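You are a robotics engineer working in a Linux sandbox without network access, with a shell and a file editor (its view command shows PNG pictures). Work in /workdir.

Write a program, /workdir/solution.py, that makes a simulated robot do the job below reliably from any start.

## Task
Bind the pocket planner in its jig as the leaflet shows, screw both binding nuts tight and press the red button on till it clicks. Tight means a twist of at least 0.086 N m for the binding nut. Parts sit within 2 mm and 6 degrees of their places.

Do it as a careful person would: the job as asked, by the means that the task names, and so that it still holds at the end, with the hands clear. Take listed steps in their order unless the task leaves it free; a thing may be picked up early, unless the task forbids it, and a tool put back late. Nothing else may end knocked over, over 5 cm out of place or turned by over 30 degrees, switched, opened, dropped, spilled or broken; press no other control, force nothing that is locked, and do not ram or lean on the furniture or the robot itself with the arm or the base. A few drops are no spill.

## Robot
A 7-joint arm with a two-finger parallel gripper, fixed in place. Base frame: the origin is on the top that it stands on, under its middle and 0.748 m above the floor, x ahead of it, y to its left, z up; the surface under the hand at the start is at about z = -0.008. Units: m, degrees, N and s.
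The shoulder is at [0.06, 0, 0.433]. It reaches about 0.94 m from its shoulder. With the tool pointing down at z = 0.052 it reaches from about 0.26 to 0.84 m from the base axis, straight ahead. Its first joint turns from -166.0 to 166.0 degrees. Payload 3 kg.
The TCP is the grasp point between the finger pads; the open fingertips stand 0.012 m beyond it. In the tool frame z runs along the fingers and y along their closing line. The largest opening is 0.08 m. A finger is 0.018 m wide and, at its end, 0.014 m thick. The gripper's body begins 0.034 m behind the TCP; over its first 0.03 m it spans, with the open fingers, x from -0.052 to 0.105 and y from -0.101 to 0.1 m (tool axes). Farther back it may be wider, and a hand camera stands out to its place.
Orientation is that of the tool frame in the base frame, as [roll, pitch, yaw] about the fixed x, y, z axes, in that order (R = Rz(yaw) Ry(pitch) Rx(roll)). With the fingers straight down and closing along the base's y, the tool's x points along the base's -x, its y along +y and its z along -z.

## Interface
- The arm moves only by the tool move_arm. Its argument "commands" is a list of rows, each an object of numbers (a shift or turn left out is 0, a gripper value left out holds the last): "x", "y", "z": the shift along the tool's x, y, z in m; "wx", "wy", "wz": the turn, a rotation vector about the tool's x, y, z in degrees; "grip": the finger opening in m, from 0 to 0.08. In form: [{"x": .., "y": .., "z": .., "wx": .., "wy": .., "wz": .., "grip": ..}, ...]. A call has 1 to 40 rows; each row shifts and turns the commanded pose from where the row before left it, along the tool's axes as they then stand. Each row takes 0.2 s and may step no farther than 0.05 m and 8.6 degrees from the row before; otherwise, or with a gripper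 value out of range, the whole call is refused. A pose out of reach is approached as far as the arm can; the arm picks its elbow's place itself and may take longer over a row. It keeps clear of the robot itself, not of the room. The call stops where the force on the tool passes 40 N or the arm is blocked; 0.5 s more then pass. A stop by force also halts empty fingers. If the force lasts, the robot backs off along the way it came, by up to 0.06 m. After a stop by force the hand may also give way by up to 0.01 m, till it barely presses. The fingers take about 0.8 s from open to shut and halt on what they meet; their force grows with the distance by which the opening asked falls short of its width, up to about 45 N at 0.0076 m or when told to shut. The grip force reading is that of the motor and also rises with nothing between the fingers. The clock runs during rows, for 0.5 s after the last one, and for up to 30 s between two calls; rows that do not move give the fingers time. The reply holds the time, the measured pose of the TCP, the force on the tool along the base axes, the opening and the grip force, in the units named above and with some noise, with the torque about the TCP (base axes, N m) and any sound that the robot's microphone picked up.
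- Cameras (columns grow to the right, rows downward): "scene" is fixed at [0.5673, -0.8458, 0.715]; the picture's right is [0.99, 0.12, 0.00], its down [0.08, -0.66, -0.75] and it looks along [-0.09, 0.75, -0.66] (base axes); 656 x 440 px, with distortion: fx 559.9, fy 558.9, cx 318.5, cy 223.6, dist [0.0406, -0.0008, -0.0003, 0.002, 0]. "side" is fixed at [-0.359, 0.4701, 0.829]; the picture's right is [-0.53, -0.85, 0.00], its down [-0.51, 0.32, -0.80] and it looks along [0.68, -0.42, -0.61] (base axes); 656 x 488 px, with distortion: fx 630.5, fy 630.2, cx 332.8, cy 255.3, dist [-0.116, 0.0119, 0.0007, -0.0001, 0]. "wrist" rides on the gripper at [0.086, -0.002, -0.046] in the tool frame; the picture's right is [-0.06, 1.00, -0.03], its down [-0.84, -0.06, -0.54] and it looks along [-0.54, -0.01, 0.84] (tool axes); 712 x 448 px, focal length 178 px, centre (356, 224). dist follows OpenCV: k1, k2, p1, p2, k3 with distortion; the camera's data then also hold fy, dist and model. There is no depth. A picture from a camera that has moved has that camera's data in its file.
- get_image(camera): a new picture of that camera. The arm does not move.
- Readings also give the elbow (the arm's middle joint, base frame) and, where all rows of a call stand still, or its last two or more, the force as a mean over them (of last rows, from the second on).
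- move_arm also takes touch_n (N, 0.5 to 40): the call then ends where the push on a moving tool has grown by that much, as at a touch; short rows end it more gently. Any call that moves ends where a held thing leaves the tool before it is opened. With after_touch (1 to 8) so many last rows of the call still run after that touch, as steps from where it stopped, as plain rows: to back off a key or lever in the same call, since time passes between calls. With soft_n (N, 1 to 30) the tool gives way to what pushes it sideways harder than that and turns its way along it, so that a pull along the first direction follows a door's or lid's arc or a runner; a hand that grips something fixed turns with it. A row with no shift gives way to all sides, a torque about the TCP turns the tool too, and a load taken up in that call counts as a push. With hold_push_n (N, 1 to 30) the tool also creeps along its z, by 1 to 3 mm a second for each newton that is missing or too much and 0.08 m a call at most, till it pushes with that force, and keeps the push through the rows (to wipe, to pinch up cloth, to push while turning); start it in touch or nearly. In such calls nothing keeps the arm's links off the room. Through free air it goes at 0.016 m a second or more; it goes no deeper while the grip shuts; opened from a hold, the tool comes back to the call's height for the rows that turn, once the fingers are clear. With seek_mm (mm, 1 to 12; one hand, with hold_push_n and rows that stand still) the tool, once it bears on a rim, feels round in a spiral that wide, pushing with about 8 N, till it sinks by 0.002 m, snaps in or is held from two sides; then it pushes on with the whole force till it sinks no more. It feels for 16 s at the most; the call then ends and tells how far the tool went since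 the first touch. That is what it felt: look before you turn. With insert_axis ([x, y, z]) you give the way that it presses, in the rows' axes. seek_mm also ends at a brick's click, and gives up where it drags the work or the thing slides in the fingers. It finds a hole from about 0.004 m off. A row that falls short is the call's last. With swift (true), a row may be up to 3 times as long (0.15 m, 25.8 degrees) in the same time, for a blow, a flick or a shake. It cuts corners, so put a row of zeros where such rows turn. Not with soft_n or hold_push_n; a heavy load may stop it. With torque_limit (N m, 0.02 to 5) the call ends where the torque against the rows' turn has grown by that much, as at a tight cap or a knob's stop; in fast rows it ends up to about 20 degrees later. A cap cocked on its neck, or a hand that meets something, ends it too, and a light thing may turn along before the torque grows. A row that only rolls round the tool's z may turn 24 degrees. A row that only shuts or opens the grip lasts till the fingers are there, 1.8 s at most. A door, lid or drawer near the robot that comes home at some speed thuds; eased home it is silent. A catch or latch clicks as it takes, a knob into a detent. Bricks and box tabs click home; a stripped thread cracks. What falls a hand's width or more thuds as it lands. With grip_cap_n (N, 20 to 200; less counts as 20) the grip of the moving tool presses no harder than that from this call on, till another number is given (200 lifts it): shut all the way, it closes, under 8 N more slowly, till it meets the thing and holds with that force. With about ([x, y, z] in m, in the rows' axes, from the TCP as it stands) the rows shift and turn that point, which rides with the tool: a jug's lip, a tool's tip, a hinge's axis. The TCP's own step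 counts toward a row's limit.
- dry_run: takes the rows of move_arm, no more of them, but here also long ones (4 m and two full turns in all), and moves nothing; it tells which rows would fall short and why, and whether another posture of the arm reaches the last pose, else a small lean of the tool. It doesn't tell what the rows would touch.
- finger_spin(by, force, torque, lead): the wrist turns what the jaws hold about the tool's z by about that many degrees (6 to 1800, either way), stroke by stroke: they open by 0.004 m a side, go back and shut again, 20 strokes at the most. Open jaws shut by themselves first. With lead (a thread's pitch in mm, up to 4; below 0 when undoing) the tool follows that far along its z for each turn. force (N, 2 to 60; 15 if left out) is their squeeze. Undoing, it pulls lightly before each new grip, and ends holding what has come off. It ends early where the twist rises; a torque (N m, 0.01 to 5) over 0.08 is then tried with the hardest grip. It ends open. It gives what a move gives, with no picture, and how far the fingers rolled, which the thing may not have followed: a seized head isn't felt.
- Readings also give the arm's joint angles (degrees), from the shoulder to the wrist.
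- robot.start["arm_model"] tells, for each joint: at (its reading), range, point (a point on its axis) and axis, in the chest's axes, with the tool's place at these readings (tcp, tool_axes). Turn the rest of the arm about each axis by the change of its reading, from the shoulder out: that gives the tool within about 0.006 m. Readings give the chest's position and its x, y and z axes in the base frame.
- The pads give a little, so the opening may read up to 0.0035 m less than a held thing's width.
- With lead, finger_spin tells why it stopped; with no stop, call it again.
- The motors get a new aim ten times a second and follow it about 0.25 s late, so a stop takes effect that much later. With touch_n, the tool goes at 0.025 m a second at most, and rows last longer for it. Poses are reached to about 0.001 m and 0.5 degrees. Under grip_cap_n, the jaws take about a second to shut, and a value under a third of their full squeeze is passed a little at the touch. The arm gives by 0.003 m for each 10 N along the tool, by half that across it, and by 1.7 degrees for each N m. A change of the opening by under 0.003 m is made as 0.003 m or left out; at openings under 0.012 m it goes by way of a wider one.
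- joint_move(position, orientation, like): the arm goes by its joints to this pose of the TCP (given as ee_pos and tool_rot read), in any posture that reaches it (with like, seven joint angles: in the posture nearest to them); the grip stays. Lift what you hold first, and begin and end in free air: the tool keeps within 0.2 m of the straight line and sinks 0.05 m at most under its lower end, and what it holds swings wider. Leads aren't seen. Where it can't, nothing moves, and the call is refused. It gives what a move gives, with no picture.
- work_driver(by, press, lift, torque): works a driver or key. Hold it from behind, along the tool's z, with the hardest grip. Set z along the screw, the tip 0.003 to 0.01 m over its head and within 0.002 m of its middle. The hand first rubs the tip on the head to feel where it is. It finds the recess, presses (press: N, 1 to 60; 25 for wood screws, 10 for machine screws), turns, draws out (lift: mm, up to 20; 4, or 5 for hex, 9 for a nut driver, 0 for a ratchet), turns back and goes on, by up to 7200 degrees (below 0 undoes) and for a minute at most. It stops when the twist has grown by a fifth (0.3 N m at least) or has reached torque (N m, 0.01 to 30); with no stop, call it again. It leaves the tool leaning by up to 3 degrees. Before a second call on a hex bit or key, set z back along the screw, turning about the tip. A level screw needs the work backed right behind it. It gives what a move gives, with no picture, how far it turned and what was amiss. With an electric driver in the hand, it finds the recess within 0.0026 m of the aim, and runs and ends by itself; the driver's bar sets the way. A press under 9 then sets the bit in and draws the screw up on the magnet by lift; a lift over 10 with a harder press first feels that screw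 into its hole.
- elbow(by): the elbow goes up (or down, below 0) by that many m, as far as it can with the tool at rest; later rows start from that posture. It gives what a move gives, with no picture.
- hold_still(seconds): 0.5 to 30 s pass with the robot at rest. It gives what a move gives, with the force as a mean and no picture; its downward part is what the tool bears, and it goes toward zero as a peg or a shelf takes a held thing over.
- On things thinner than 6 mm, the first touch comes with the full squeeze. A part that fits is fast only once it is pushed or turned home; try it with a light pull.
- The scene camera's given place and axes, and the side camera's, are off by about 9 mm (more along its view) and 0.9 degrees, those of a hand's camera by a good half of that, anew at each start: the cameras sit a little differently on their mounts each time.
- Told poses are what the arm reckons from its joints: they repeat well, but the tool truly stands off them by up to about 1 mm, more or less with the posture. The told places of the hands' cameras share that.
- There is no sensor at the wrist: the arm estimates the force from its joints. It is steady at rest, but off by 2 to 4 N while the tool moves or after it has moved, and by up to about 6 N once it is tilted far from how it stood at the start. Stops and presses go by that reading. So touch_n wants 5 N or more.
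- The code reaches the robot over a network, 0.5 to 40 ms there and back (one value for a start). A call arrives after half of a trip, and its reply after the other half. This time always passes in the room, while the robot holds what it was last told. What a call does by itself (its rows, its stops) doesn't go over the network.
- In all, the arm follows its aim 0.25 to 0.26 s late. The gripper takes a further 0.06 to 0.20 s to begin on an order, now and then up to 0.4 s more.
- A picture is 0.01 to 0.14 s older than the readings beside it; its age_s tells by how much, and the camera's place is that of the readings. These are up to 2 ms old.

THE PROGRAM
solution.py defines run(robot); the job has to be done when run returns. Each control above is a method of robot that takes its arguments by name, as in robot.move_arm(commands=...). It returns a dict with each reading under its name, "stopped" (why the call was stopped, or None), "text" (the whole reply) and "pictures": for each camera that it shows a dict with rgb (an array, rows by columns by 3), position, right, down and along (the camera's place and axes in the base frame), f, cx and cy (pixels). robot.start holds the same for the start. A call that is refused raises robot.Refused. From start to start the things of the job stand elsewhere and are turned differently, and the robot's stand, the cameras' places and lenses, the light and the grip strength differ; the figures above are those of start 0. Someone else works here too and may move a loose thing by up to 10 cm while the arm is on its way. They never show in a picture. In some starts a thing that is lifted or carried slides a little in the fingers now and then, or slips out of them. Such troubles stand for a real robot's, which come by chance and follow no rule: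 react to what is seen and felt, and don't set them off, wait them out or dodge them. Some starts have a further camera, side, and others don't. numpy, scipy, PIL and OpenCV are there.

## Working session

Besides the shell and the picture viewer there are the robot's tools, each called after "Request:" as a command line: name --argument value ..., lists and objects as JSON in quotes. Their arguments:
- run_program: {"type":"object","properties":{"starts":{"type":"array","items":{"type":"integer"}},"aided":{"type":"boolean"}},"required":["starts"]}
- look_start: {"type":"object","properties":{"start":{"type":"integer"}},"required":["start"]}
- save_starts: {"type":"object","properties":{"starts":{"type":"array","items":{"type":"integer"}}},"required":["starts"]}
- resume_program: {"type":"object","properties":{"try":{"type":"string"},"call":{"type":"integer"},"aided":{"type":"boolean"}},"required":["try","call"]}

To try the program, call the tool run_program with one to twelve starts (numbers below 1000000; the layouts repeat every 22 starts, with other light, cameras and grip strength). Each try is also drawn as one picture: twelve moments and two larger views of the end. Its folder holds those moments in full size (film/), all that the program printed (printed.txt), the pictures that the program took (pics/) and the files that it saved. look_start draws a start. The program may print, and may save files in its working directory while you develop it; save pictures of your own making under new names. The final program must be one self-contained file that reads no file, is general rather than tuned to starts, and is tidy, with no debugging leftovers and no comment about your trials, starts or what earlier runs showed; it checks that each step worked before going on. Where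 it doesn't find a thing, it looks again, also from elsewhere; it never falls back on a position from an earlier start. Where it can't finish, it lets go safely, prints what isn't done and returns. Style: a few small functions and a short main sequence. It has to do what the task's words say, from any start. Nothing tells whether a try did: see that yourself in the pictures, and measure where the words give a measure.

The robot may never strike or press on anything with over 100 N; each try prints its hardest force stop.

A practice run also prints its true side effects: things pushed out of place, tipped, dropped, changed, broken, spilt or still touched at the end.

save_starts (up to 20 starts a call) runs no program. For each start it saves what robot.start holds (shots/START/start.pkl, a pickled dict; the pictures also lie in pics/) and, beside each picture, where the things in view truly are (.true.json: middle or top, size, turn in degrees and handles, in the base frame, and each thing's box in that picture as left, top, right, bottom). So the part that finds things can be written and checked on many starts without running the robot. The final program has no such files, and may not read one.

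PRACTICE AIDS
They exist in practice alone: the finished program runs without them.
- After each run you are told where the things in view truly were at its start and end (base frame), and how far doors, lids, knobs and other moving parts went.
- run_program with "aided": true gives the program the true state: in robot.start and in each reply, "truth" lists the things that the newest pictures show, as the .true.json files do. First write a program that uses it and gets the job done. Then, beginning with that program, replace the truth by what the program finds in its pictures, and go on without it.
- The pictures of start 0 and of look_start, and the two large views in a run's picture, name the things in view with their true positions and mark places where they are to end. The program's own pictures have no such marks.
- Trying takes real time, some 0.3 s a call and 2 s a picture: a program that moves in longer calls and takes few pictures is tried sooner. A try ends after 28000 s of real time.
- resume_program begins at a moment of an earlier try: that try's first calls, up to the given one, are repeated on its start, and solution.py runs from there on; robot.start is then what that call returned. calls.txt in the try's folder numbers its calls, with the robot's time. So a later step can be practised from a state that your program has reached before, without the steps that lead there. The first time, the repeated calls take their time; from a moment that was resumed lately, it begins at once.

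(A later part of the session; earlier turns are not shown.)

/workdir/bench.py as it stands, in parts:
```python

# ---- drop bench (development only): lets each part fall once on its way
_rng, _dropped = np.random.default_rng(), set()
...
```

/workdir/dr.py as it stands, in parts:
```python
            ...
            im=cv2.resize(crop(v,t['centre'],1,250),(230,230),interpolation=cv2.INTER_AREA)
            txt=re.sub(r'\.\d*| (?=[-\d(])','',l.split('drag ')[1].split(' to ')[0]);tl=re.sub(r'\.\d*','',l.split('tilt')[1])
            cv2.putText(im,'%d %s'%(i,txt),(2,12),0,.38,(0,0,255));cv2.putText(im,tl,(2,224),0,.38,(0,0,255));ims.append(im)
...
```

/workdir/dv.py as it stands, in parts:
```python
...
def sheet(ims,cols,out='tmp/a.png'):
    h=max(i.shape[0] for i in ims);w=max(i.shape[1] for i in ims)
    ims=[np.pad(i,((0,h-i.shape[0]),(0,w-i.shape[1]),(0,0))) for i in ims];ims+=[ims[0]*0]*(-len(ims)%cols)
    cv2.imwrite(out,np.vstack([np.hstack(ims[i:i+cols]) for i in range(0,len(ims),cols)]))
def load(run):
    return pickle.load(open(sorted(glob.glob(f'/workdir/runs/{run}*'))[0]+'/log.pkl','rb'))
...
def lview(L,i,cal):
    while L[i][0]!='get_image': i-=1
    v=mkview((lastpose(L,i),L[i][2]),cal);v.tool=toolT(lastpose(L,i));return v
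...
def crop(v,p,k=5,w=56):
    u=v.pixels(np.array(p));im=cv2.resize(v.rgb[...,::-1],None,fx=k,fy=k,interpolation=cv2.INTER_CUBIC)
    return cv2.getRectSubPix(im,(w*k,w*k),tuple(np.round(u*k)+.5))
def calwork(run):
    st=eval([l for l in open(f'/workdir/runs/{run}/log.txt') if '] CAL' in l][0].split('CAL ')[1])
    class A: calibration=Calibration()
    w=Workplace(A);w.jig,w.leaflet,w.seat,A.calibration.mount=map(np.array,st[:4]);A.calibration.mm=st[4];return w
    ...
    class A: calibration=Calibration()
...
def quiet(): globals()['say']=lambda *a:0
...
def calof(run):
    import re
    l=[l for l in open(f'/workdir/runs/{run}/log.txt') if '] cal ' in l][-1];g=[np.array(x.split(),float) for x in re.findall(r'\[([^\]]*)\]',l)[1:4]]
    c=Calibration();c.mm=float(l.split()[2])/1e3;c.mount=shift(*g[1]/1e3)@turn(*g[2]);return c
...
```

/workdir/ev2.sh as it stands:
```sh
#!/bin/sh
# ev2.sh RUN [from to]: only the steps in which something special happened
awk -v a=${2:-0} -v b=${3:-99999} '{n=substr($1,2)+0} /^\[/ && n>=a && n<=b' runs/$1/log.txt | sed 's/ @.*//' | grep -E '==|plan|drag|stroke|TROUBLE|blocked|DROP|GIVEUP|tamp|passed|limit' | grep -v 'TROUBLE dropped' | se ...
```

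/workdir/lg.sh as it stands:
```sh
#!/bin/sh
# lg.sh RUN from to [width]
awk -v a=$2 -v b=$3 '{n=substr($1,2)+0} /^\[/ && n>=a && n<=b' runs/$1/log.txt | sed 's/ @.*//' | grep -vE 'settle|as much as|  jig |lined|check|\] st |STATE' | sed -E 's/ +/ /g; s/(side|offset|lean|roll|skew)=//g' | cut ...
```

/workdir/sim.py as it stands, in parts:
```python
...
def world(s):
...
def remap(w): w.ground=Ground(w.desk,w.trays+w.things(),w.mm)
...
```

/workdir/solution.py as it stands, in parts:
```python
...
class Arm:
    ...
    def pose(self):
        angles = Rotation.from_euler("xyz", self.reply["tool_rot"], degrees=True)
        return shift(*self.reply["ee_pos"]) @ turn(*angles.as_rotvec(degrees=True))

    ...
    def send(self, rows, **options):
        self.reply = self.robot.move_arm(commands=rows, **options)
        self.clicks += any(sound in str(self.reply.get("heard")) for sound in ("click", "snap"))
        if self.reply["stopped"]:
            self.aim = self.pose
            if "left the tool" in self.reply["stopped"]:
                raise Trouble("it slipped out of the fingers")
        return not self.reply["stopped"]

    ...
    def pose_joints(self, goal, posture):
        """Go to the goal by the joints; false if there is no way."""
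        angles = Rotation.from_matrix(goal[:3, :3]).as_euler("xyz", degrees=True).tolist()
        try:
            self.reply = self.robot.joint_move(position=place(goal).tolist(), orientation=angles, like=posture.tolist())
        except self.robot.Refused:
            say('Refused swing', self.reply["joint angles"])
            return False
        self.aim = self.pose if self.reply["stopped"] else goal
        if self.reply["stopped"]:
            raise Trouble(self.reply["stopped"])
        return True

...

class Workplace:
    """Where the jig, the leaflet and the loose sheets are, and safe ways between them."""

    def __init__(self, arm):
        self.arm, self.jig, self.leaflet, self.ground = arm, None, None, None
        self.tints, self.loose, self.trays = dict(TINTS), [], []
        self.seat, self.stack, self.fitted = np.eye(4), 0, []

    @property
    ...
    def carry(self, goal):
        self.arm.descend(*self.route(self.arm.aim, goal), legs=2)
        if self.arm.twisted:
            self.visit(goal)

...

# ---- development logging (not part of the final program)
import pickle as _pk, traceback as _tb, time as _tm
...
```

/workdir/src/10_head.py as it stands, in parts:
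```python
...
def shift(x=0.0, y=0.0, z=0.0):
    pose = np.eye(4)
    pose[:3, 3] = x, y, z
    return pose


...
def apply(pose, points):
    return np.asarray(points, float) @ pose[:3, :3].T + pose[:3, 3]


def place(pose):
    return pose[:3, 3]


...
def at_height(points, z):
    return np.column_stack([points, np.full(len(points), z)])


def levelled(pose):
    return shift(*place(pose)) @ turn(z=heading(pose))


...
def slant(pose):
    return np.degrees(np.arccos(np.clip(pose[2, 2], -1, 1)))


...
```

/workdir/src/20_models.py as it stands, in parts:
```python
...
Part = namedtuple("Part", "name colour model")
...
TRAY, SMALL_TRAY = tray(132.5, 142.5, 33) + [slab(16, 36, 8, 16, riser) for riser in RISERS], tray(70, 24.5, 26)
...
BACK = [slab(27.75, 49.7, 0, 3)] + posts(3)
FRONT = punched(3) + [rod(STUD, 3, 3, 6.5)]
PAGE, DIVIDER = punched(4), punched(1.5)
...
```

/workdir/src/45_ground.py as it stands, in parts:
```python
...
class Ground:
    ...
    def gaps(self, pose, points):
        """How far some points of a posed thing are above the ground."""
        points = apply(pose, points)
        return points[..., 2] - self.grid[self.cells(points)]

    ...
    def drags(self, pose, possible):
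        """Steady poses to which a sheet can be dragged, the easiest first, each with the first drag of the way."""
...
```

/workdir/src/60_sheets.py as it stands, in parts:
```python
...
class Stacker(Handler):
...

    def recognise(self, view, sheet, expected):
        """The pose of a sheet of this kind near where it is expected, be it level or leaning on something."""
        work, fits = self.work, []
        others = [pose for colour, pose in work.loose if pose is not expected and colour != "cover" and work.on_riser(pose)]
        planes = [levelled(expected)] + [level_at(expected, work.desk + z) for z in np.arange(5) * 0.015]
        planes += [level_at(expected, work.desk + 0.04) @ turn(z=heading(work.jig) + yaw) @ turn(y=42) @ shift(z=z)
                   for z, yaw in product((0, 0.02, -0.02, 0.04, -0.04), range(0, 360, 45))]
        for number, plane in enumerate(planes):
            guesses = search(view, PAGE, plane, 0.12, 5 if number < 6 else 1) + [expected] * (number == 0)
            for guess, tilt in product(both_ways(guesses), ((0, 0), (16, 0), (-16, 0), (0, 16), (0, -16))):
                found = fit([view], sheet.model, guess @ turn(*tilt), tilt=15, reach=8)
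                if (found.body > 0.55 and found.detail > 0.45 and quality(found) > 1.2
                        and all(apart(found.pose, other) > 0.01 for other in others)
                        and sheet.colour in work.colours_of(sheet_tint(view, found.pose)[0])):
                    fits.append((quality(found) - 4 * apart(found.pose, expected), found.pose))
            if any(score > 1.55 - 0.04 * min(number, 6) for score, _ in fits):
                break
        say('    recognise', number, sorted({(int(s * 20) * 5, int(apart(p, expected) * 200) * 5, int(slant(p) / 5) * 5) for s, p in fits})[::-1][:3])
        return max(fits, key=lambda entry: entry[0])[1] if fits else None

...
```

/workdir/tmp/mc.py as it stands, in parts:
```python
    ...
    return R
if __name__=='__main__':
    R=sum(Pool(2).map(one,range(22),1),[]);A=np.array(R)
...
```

```bash
cd /workdir && cat > seq.py <<'E'
"""seq.py RUN from to max ...: crops of the successive find views, labelled with what was done next"""
from dv import *
import re
ims=[];A=sys.argv[1:]
for run,a,b,mx in zip(A[::4],A[1::4],A[2::4],A[3::4]):
    L=load(run);c=calof(run);E=[];name=None
    for l in open(f'runs/{run}/log.txt'):
        if l[0]!='[': continue
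        i=int(l[1:l.index(']')]);l=l.split(' @')[0].strip()
        if '] == ' in l: name=l.split('== ')[1]
        if not int(a)<=i<=int(b): continue
        if 'recognise' in l: E.append([i,name,'',''])
        elif E and ' drag (' in l: E[-1][2]='D'+re.sub(r'\.\d*| (?=[-\d(])','',l.split('drag ')[1].split(' to ')[0]);E[-1][3]=re.sub(r'\.\d*','',l.split('tilt')[1])
        elif E and ' plan ' in l: E[-1][2]='P'+re.sub(r'[a-zA-Z= ]','',l.split('plan')[1].split(')')[0]);E[-1][3]=re.sub(r'\.\d*','',l.split('tilt')[-1])[-22:]
        elif E and ('blocked' in l or 'TROUBLE' in l): E[-1][3]+=' '+('blk' if 'blocked' in l else l.split()[-1])
    for k in sorted(set(np.linspace(0,len(E)-1,int(mx)).round().astype(int))):
        i,name,t1,t2=E[k];v=lview(L,i-1,c);T=[t for t in L[i-1][2]['truth'] if t['name']==name];p=place(v.tool@shift(.03,0,.1))
        if T: p=min((t['centre'] for t in T),key=lambda q:norm((q-p)[:2]))
        im=cv2.resize(crop(v,p,1,260),(240,240),interpolation=cv2.INTER_AREA)
        for t,y in ((f'{i} {t1}',12),(t2,234)):
            cv2.putText(im,t,(2,y),0,.4,(255,255,255),3);cv2.putText(im,t,(2,y),0,.4,(0,0,160),1,cv2.LINE_AA)
        ims.append(im)
    del L
sheet(ims,6)
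E
python3 seq.py 037_start103 108 420 4 037_start104 600 1320 8 037_start106 100 450 4 037_start106 580 620 1 037_start107 210 230 1 037_start109 130 240 5 037_start88 50 62 1
```

```text
Traceback (most recent call last):
  File "/workdir/seq.py", line 17, in <module>
    i,name,t1,t2=E[k];v=lview(L,i-1,c);T=[t for t in L[i-1][2]['truth'] if t['name']==name];p=place(v.tool@shift(.03,0,.1))
                 ~^^^
IndexError: list index out of range
```

View /workdir/tmp/a.png

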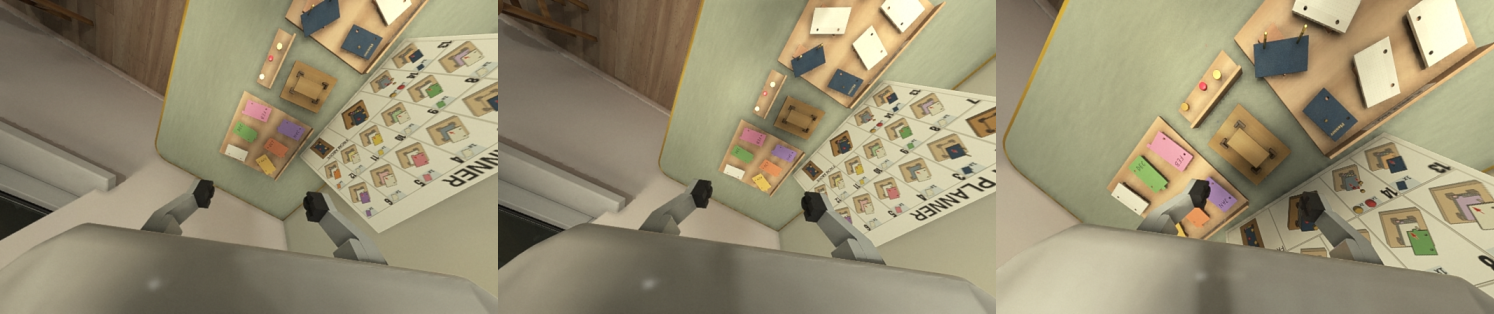

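```bash
cd /workdir && sed -i 's/round().astype(int))):/round().astype(int))) if E else ():/' seq.py && python3 seq.py 037_start103 108 420 4 037_start104 600 1320 8 037_start106 100 450 4 037_start106 580 720 1 037_start107 210 300 1 037_start109 130 240 5 037_start88 50 100 1; ./lg.sh 037_start106 568 640 110 | grep -v 'tray\|change'
```

```text
[568] == purple divider
[573] recognise 0 [(195, 0, 0)]
[575] plan Grasp(-90, 0, 0, 0) 2 r 0.6218 tilt [-0.56 0.06] z 15.77 
[580] hover [ 0.45 -0.3 -0.42 -0.11 -0.3 -0.04] 0.9918 1
[584] DROP [ 30.82 -20.07 71.1 ]
[584] TROUBLE dropped
[589] == purple divider
[594] recognise 45 []
[598] recognise 45 []
[618] TROUBLE the purple divider is not to be seen
[625] == purple divider
```

View /workdir/tmp/a.png

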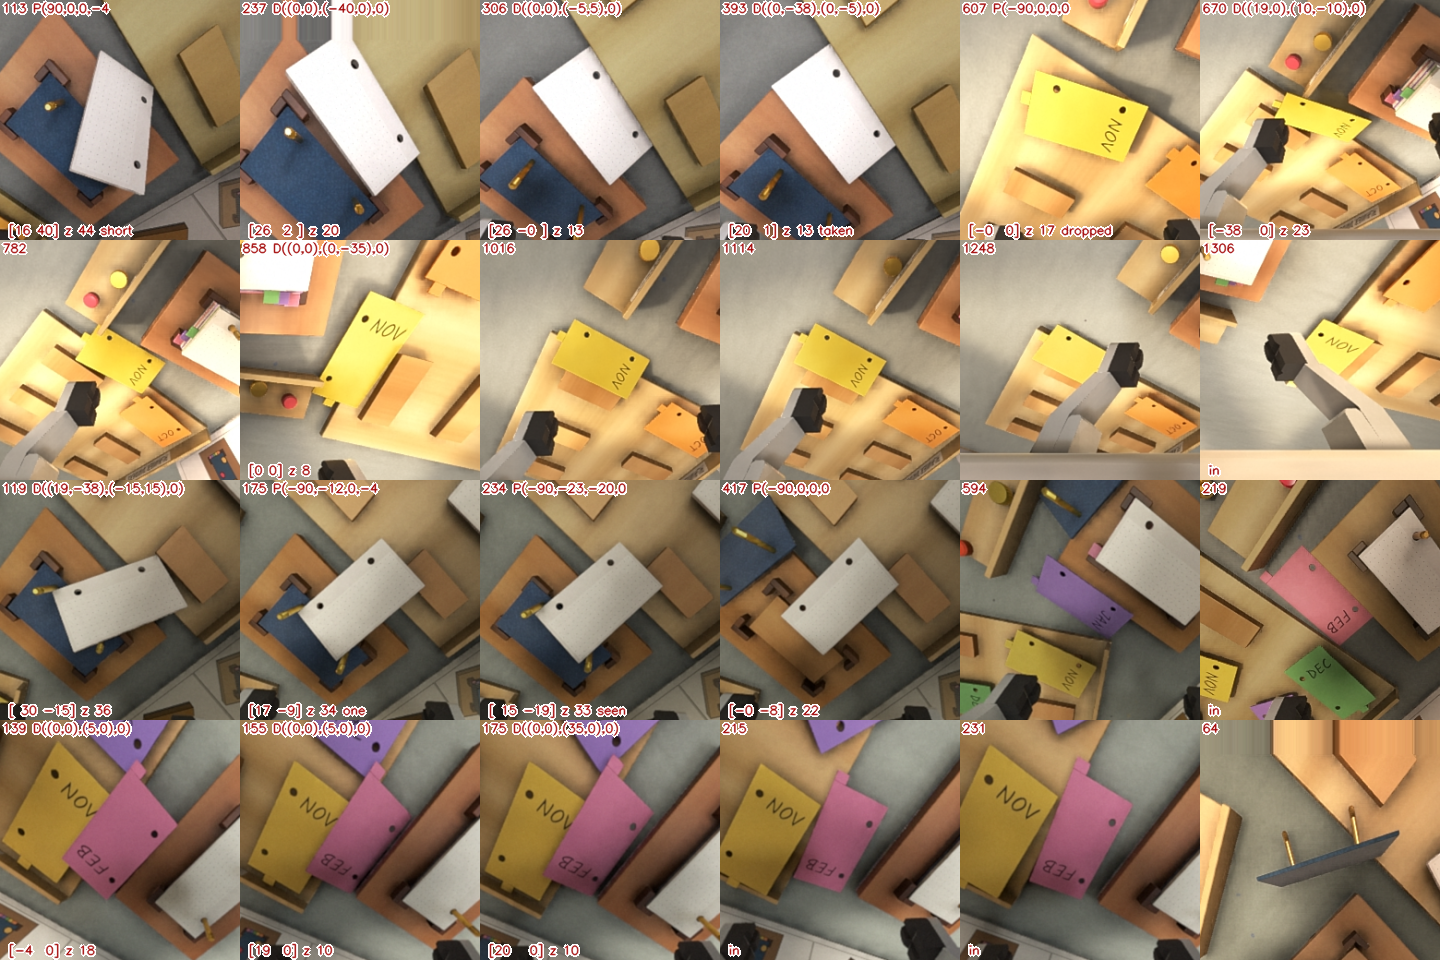

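```bash
cd /workdir && ls runs/037_start107 | head; cat > replay.py <<'E'
"""replay.py RUN... : re-run the run's own solution.py against its log; dumps states to tmp/S_RUN.pkl"""
import sys,pickle,numpy as np,cv2,copy as cp
from multiprocessing import Pool
cv2.setNumThreads(0)
def one(run):
    src=open(f'runs/{run}/solution.py').read();src=src[:src.index('# ---- drop bench' if '# ---- drop bench' in src else '# ---- development logging')]
    G={'say':lambda *a:0,'err':lambda a,b:np.zeros(6),'print':lambda *a:0,'__name__':'x'};exec(src,G)
    L=pickle.load(open(f'runs/{run}/log.pkl','rb'));n=[1];S=[]
    T=[(int(l[1:l.index(']')]),l) for l in open(f'runs/{run}/log.txt') if l[0]=='[']
    D=[i for i,l in T if 'DROP' in l];NO={i for i,l in T if 'recognise' in l and '[]' in l};RF=[i for i,l in T if 'Refused swing' in l]
    class R:
        start=L[0][2]
        class Refused(Exception): pass
        def __getattr__(s,name):
            def f(**k):
                if name=='joint_move' and n[0] in RF: RF.remove(n[0]);raise R.Refused()
                assert L[n[0]][0]==name,(n,name);n[0]+=1;return L[n[0]-1][2]
            return f
    W,St=G['Workplace'],G['Stacker'];carry=W.carry
    def c(s,goal):
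        d=[i for i in D if n[0]<i<=n[0]+2 and any('grip' in r for j in range(n[0],i) for r in L[j][1].get('commands',[]))]
        if d:
            n[0]=d[0];s.arm.reply=L[d[0]-1][2];s.arm.aim=s.arm.pose;raise G['Trouble']('dropped')
        carry(s,goal)
    W.carry=c
    def snap(s,kind,sheet,**k):
        w=s.work;S.append(dict(i=n[0],kind=kind,name=sheet.name,colour=sheet.colour,mm=w.mm,mount=w.arm.calibration.mount,blocked=list(s.blocked),dragged=[(tuple(d[0]),*d[1:]) for d in s.dragged],
          w={a:cp.deepcopy(getattr(w,a)) for a in ('jig','leaflet','tints','loose','seat','stack','fitted')},trays=[p for _,p in w.trays],**k))
    rec,mea=St.recognise,St.measure
    def r(s,view,sheet,expected):
        p=None if n[0] in NO else rec(s,view,sheet,expected)
        snap(s,'rec',sheet,pose=p,expected=expected,pic=({k:s.arm.reply[k] for k in('ee_pos','tool_rot','opening')},L[n[0]-1][2]));return p
    def m(s,view,sheet,pose):
        p=mea(s,view,sheet,pose);snap(s,'pose',sheet,pose=p);return p
    St.recognise,St.measure=r,m
    try: G['run'](R())
    except Exception as e: print(run,repr(e)[:100])
    pickle.dump(S,open(f'tmp/S_{run}.pkl','wb'));return run,n[0],len(L),len(S)
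if __name__=='__main__':
    for r in Pool(2,maxtasksperchild=1).imap(one,sys.argv[1:]): print(r)
E
ls runs/037_start107/solution.py && time python3 replay.py 037_start{107,109,103,106,91,88,95,97,89,104,93}
```

```text
calls.txt
film
film.png
log.pkl
log.txt
pics
printed.txt
solution.py
runs/037_start107/solution.py
('037_start107', 298, 298, 22)
('037_start109', 292, 292, 26)
('037_start103', 417, 417, 30)
('037_start106', 739, 739, 32)
('037_start91', 729, 729, 65)
('037_start88', 309, 309, 34)
Still running in the background as job /tmp/bash_jobs.1000/7f0e06145c35 (pid 11880).
```

```bash
cd /workdir && cat >> sim.py <<'E'
def states(run,kind=None): return [s for s in pickle.load(open(f'/workdir/tmp/S_{run}.pkl','rb')) if kind in (None,s['kind'])]
def restore(s):
    w=world(0);w.arm.calibration.mm,w.arm.calibration.mount=s['mm'],s['mount'];w.__dict__.update(s['w']);w.trays=list(zip((TRAY,TRAY,SMALL_TRAY),s['trays']));remap(w)
    sh=Part(s['name'],s['colour'],{'back':BACK,'fron':FRONT,'page':PAGE}.get(s['name'][:4],DIVIDER))
    return w,sh,s['pose']
def topview(w,poses,R=.16):
    c=levelled(w.jig);c[:2,3]=place(poses[0])[:2];x,y=np.meshgrid(np.arange(-R,R,.001),np.arange(R,-R,-.001))
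    h=(c[2,3]-w.ground.gaps(c,np.dstack([x,y,0*x]))-w.desk)*5000;im=cv2.cvtColor(np.clip(h+30,0,255).astype(np.uint8),cv2.COLOR_GRAY2BGR)
    for k,p in enumerate(poses):
        q=apply(inv(c)@p,at_height(PAGE[0].outline,0)*w.mm);cv2.polylines(im,[np.c_[q[:,0]+R,R-q[:,1]].__mul__(1000).astype(np.int32)],True,(0,0,255) if k==0 else (0,200,0))
    return im
E
python3 seq.py 037_start89 825 1380 6 037_start91 372 720 4 037_start95 385 720 6 037_start95 799 1380 2 037_start97 225 500 3 037_start97 900 1250 3; ./ev2.sh 037_start95 799 960 | cut -c1-700
```

```text
[799] == yellow divider; plan (90,-23,10,4) 4 r78 t[0 -8] z30 ; drag ((0,0),(35,-35),0) to [33 -33 -7 -9 0 0] t[-2 5] z37; stroke 30 -210; plan (-90,42,10,-4) 4 r78 t[0 0] z22 ROUGH; drag ((19,-38),(0,5),0) to [48 19 6 0 0 0] t[0 0] z16; stroke 30 -210; plan (-90,42,20,-4) 4 r78 t[0 0] z22 ROUGH; drag ((19,-38),(0,5),0) to [43 19 6 0 0 0] t[0 0] z16; stroke 30 -150; plan (-90,42,10,-4) 4 r78 t[0 0] z22 ROUGH; drag ((19,0),(0,5),0) to [48 14 6 0 0 0] t[0 0] z16; stroke 30 -210; plan (-90,42,10,-4) 4 r78 t[0 0] z22 ROUGH; drag ((19,0),(0,5),0) to [53 4 6 0 0 0] t[0 0] z16; stroke 30 -210; plan (-90,42,20,-4) 4 r78 t[0 0] z22 ROUGH; drag ((19,0),(5,0),0) to [53 0 6 0 0 0] t[0 0] z16; stroke 30 
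[938] == yellow divider; plan (-90,0,0,0) 4 r77 t[0 0] z22 ; drag ((19,0),(5,5),0) to [63 4 6 0 0 0] t[0 0] z16; stroke 30 -210
```

View /workdir/tmp/a.png

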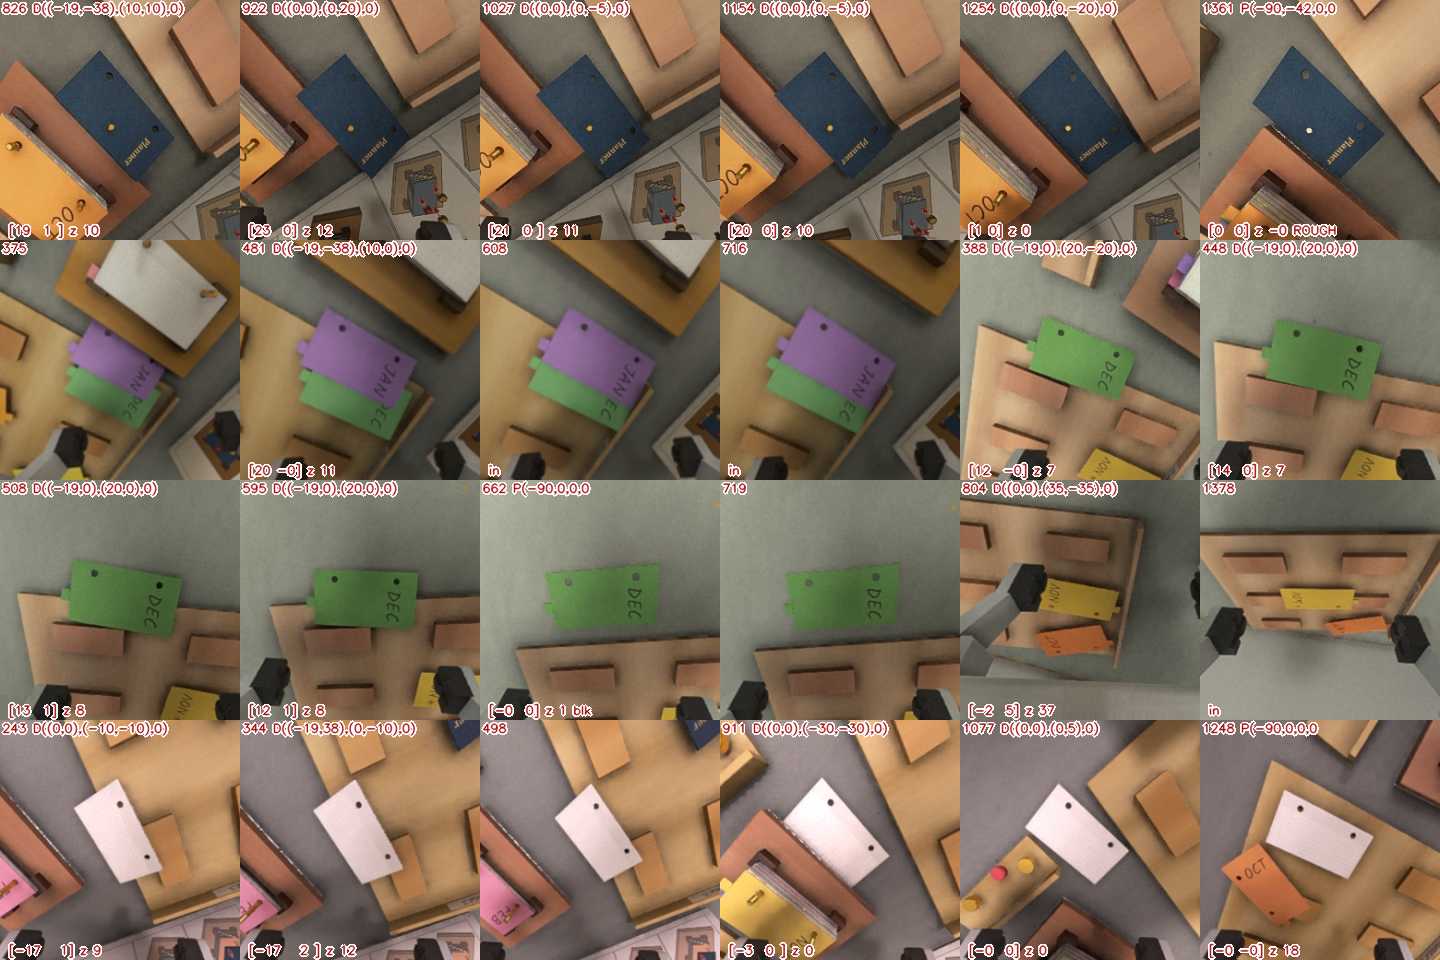

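```bash
cd /workdir && cat /tmp/bash_jobs.1000/7f0e06145c35/stdout | tail -6
cat > tmp/a.py <<'E'
from sim import *
quiet();I=[]
for run,i in (('107',999),('109',999),('103',999),('103',240),('95',390),('91',999)):
    s=min(states('037_start'+run,'pose'),key=lambda s:abs(s['i']-i));w,sh,p=restore(s)
    G=[g for g,d in w.ground.drags(p,lambda d:True)];print(run,len(G),slant(p),(p[2,3]-w.desk)*1e3)
    I.append(cv2.resize(topview(w,[p]+G[-1:]),(240,240),interpolation=cv2.INTER_AREA))
sheet(I,6)
for s in range(22):
    w=world(s);J=inv(w.jig);g=[abs(apply(J@t,np.array([(x,y,0) for x in(-132.5,132.5) for y in (60,)])*w.mm)[:,0]).min()/w.mm-59.5 for _,t in w.trays[:2]]
    print(s,np.round(g).astype(int),(place(J@w.trays[2][1])[:2]/w.mm).round().astype(int),end='; ')
E
PYTHONPATH=$PYTHONPATH:. python3 tmp/a.py
```

```text
('037_start106', 739, 739, 32)
('037_start91', 729, 729, 65)
('037_start88', 309, 309, 34)
('037_start95', 1387, 1387, 140)
('037_start97', 1679, 1679, 106)
('037_start89', 1738, 1738, 123)
107 0 0.8132569851146546 -0.18354756299711167
109 1 7.9661957751635795 5.1352969093704495
103 832 21.402320621852766 13.713610962076896
103 497 27.605451282614894 21.553285907438333
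95 1077 12.706124557306572 6.9137403848112235
91 258 20.759021580208092 9.92410432559644
0 [40 54] [  43 -201]; 1 [68 27] [ -13 -170]; 2 [81 55] [  22 -170]; 3 [43 28] [  -1 -153]; 4 [46 51] [   4 -165]; 5 [74 43] [  10 -164]; 6 [61 49] [   3 -136]; 7 [55 77] [  28 -154]; 8 [55 36] [  20 -191]; 9 [61 43] [ -21 -140]; 10 [48 57] [  19 -168]; 11 [94 51] [  42 -163]; 12 [27 47] [ -15 -140]; 13 [ 16 103] [  65 -170]; 14 [56 49] [ -34 -149]; 15 [23 50] [ -12 -183]; 16 [28 68] [   0 -141]; 17 [54 38] [  16 -124]; 18 [21 77] [  31 -157]; 19 [46 60] [  45 -135]; 20 [107  75] [  40 -142]; 21 [119  40] [ -49 -119]; 
```

View /workdir/tmp/a.png

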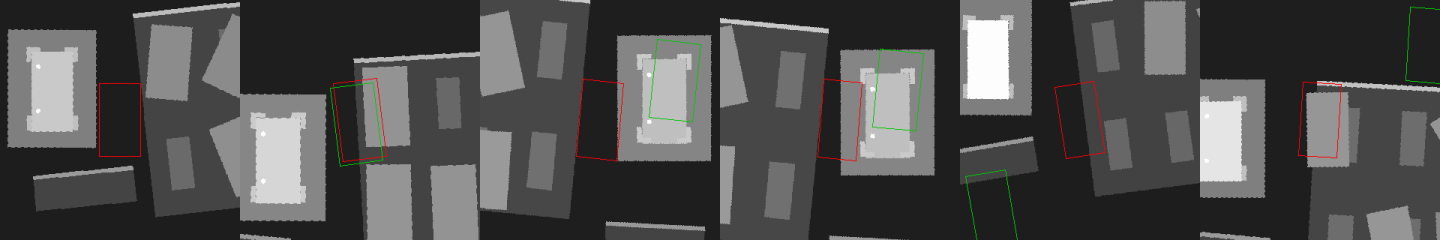

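```bash
cd /workdir && ls && wc -l src/* && ps aux | grep python | head
```

```text
bench.py
bench.sh
bs.py
build.sh
crop.py
dr.py
drops.py
dv.py
e1.py
e2.py
e3.py
e4.py
e5.py
e6.py
e7.py
e8.py
ed.py
ev.sh
ev2.sh
exp_base.py
f1.py
g1.py
jt.py
lg.sh
lint.py
logwrap.py
mfit.py
mkres.py
mont.py
old
pics
pics.py
replay.py
res.sh
runs
seq.py
shots
sim.py
slips.py
sm.sh
solution.py
src
start0
t1.py
t10.py
t11.py
t2.py
t3.py
t4.py
t5.py
t6.py
t7.py
t8.py
t9.py
tail.py
tmp
truth.py
vt.py
  118 src/10_head.py
   61 src/20_models.py
  331 src/30_vision.py
  202 src/40_arm.py
   95 src/45_ground.py
  269 src/50_place.py
  366 src/60_sheets.py
  207 src/70_fittings.py
   30 src/90_main.py
 1679 total
agent    12007  0.0  0.0   4320  2648 ?        S    07:34   0:00 grep python
```

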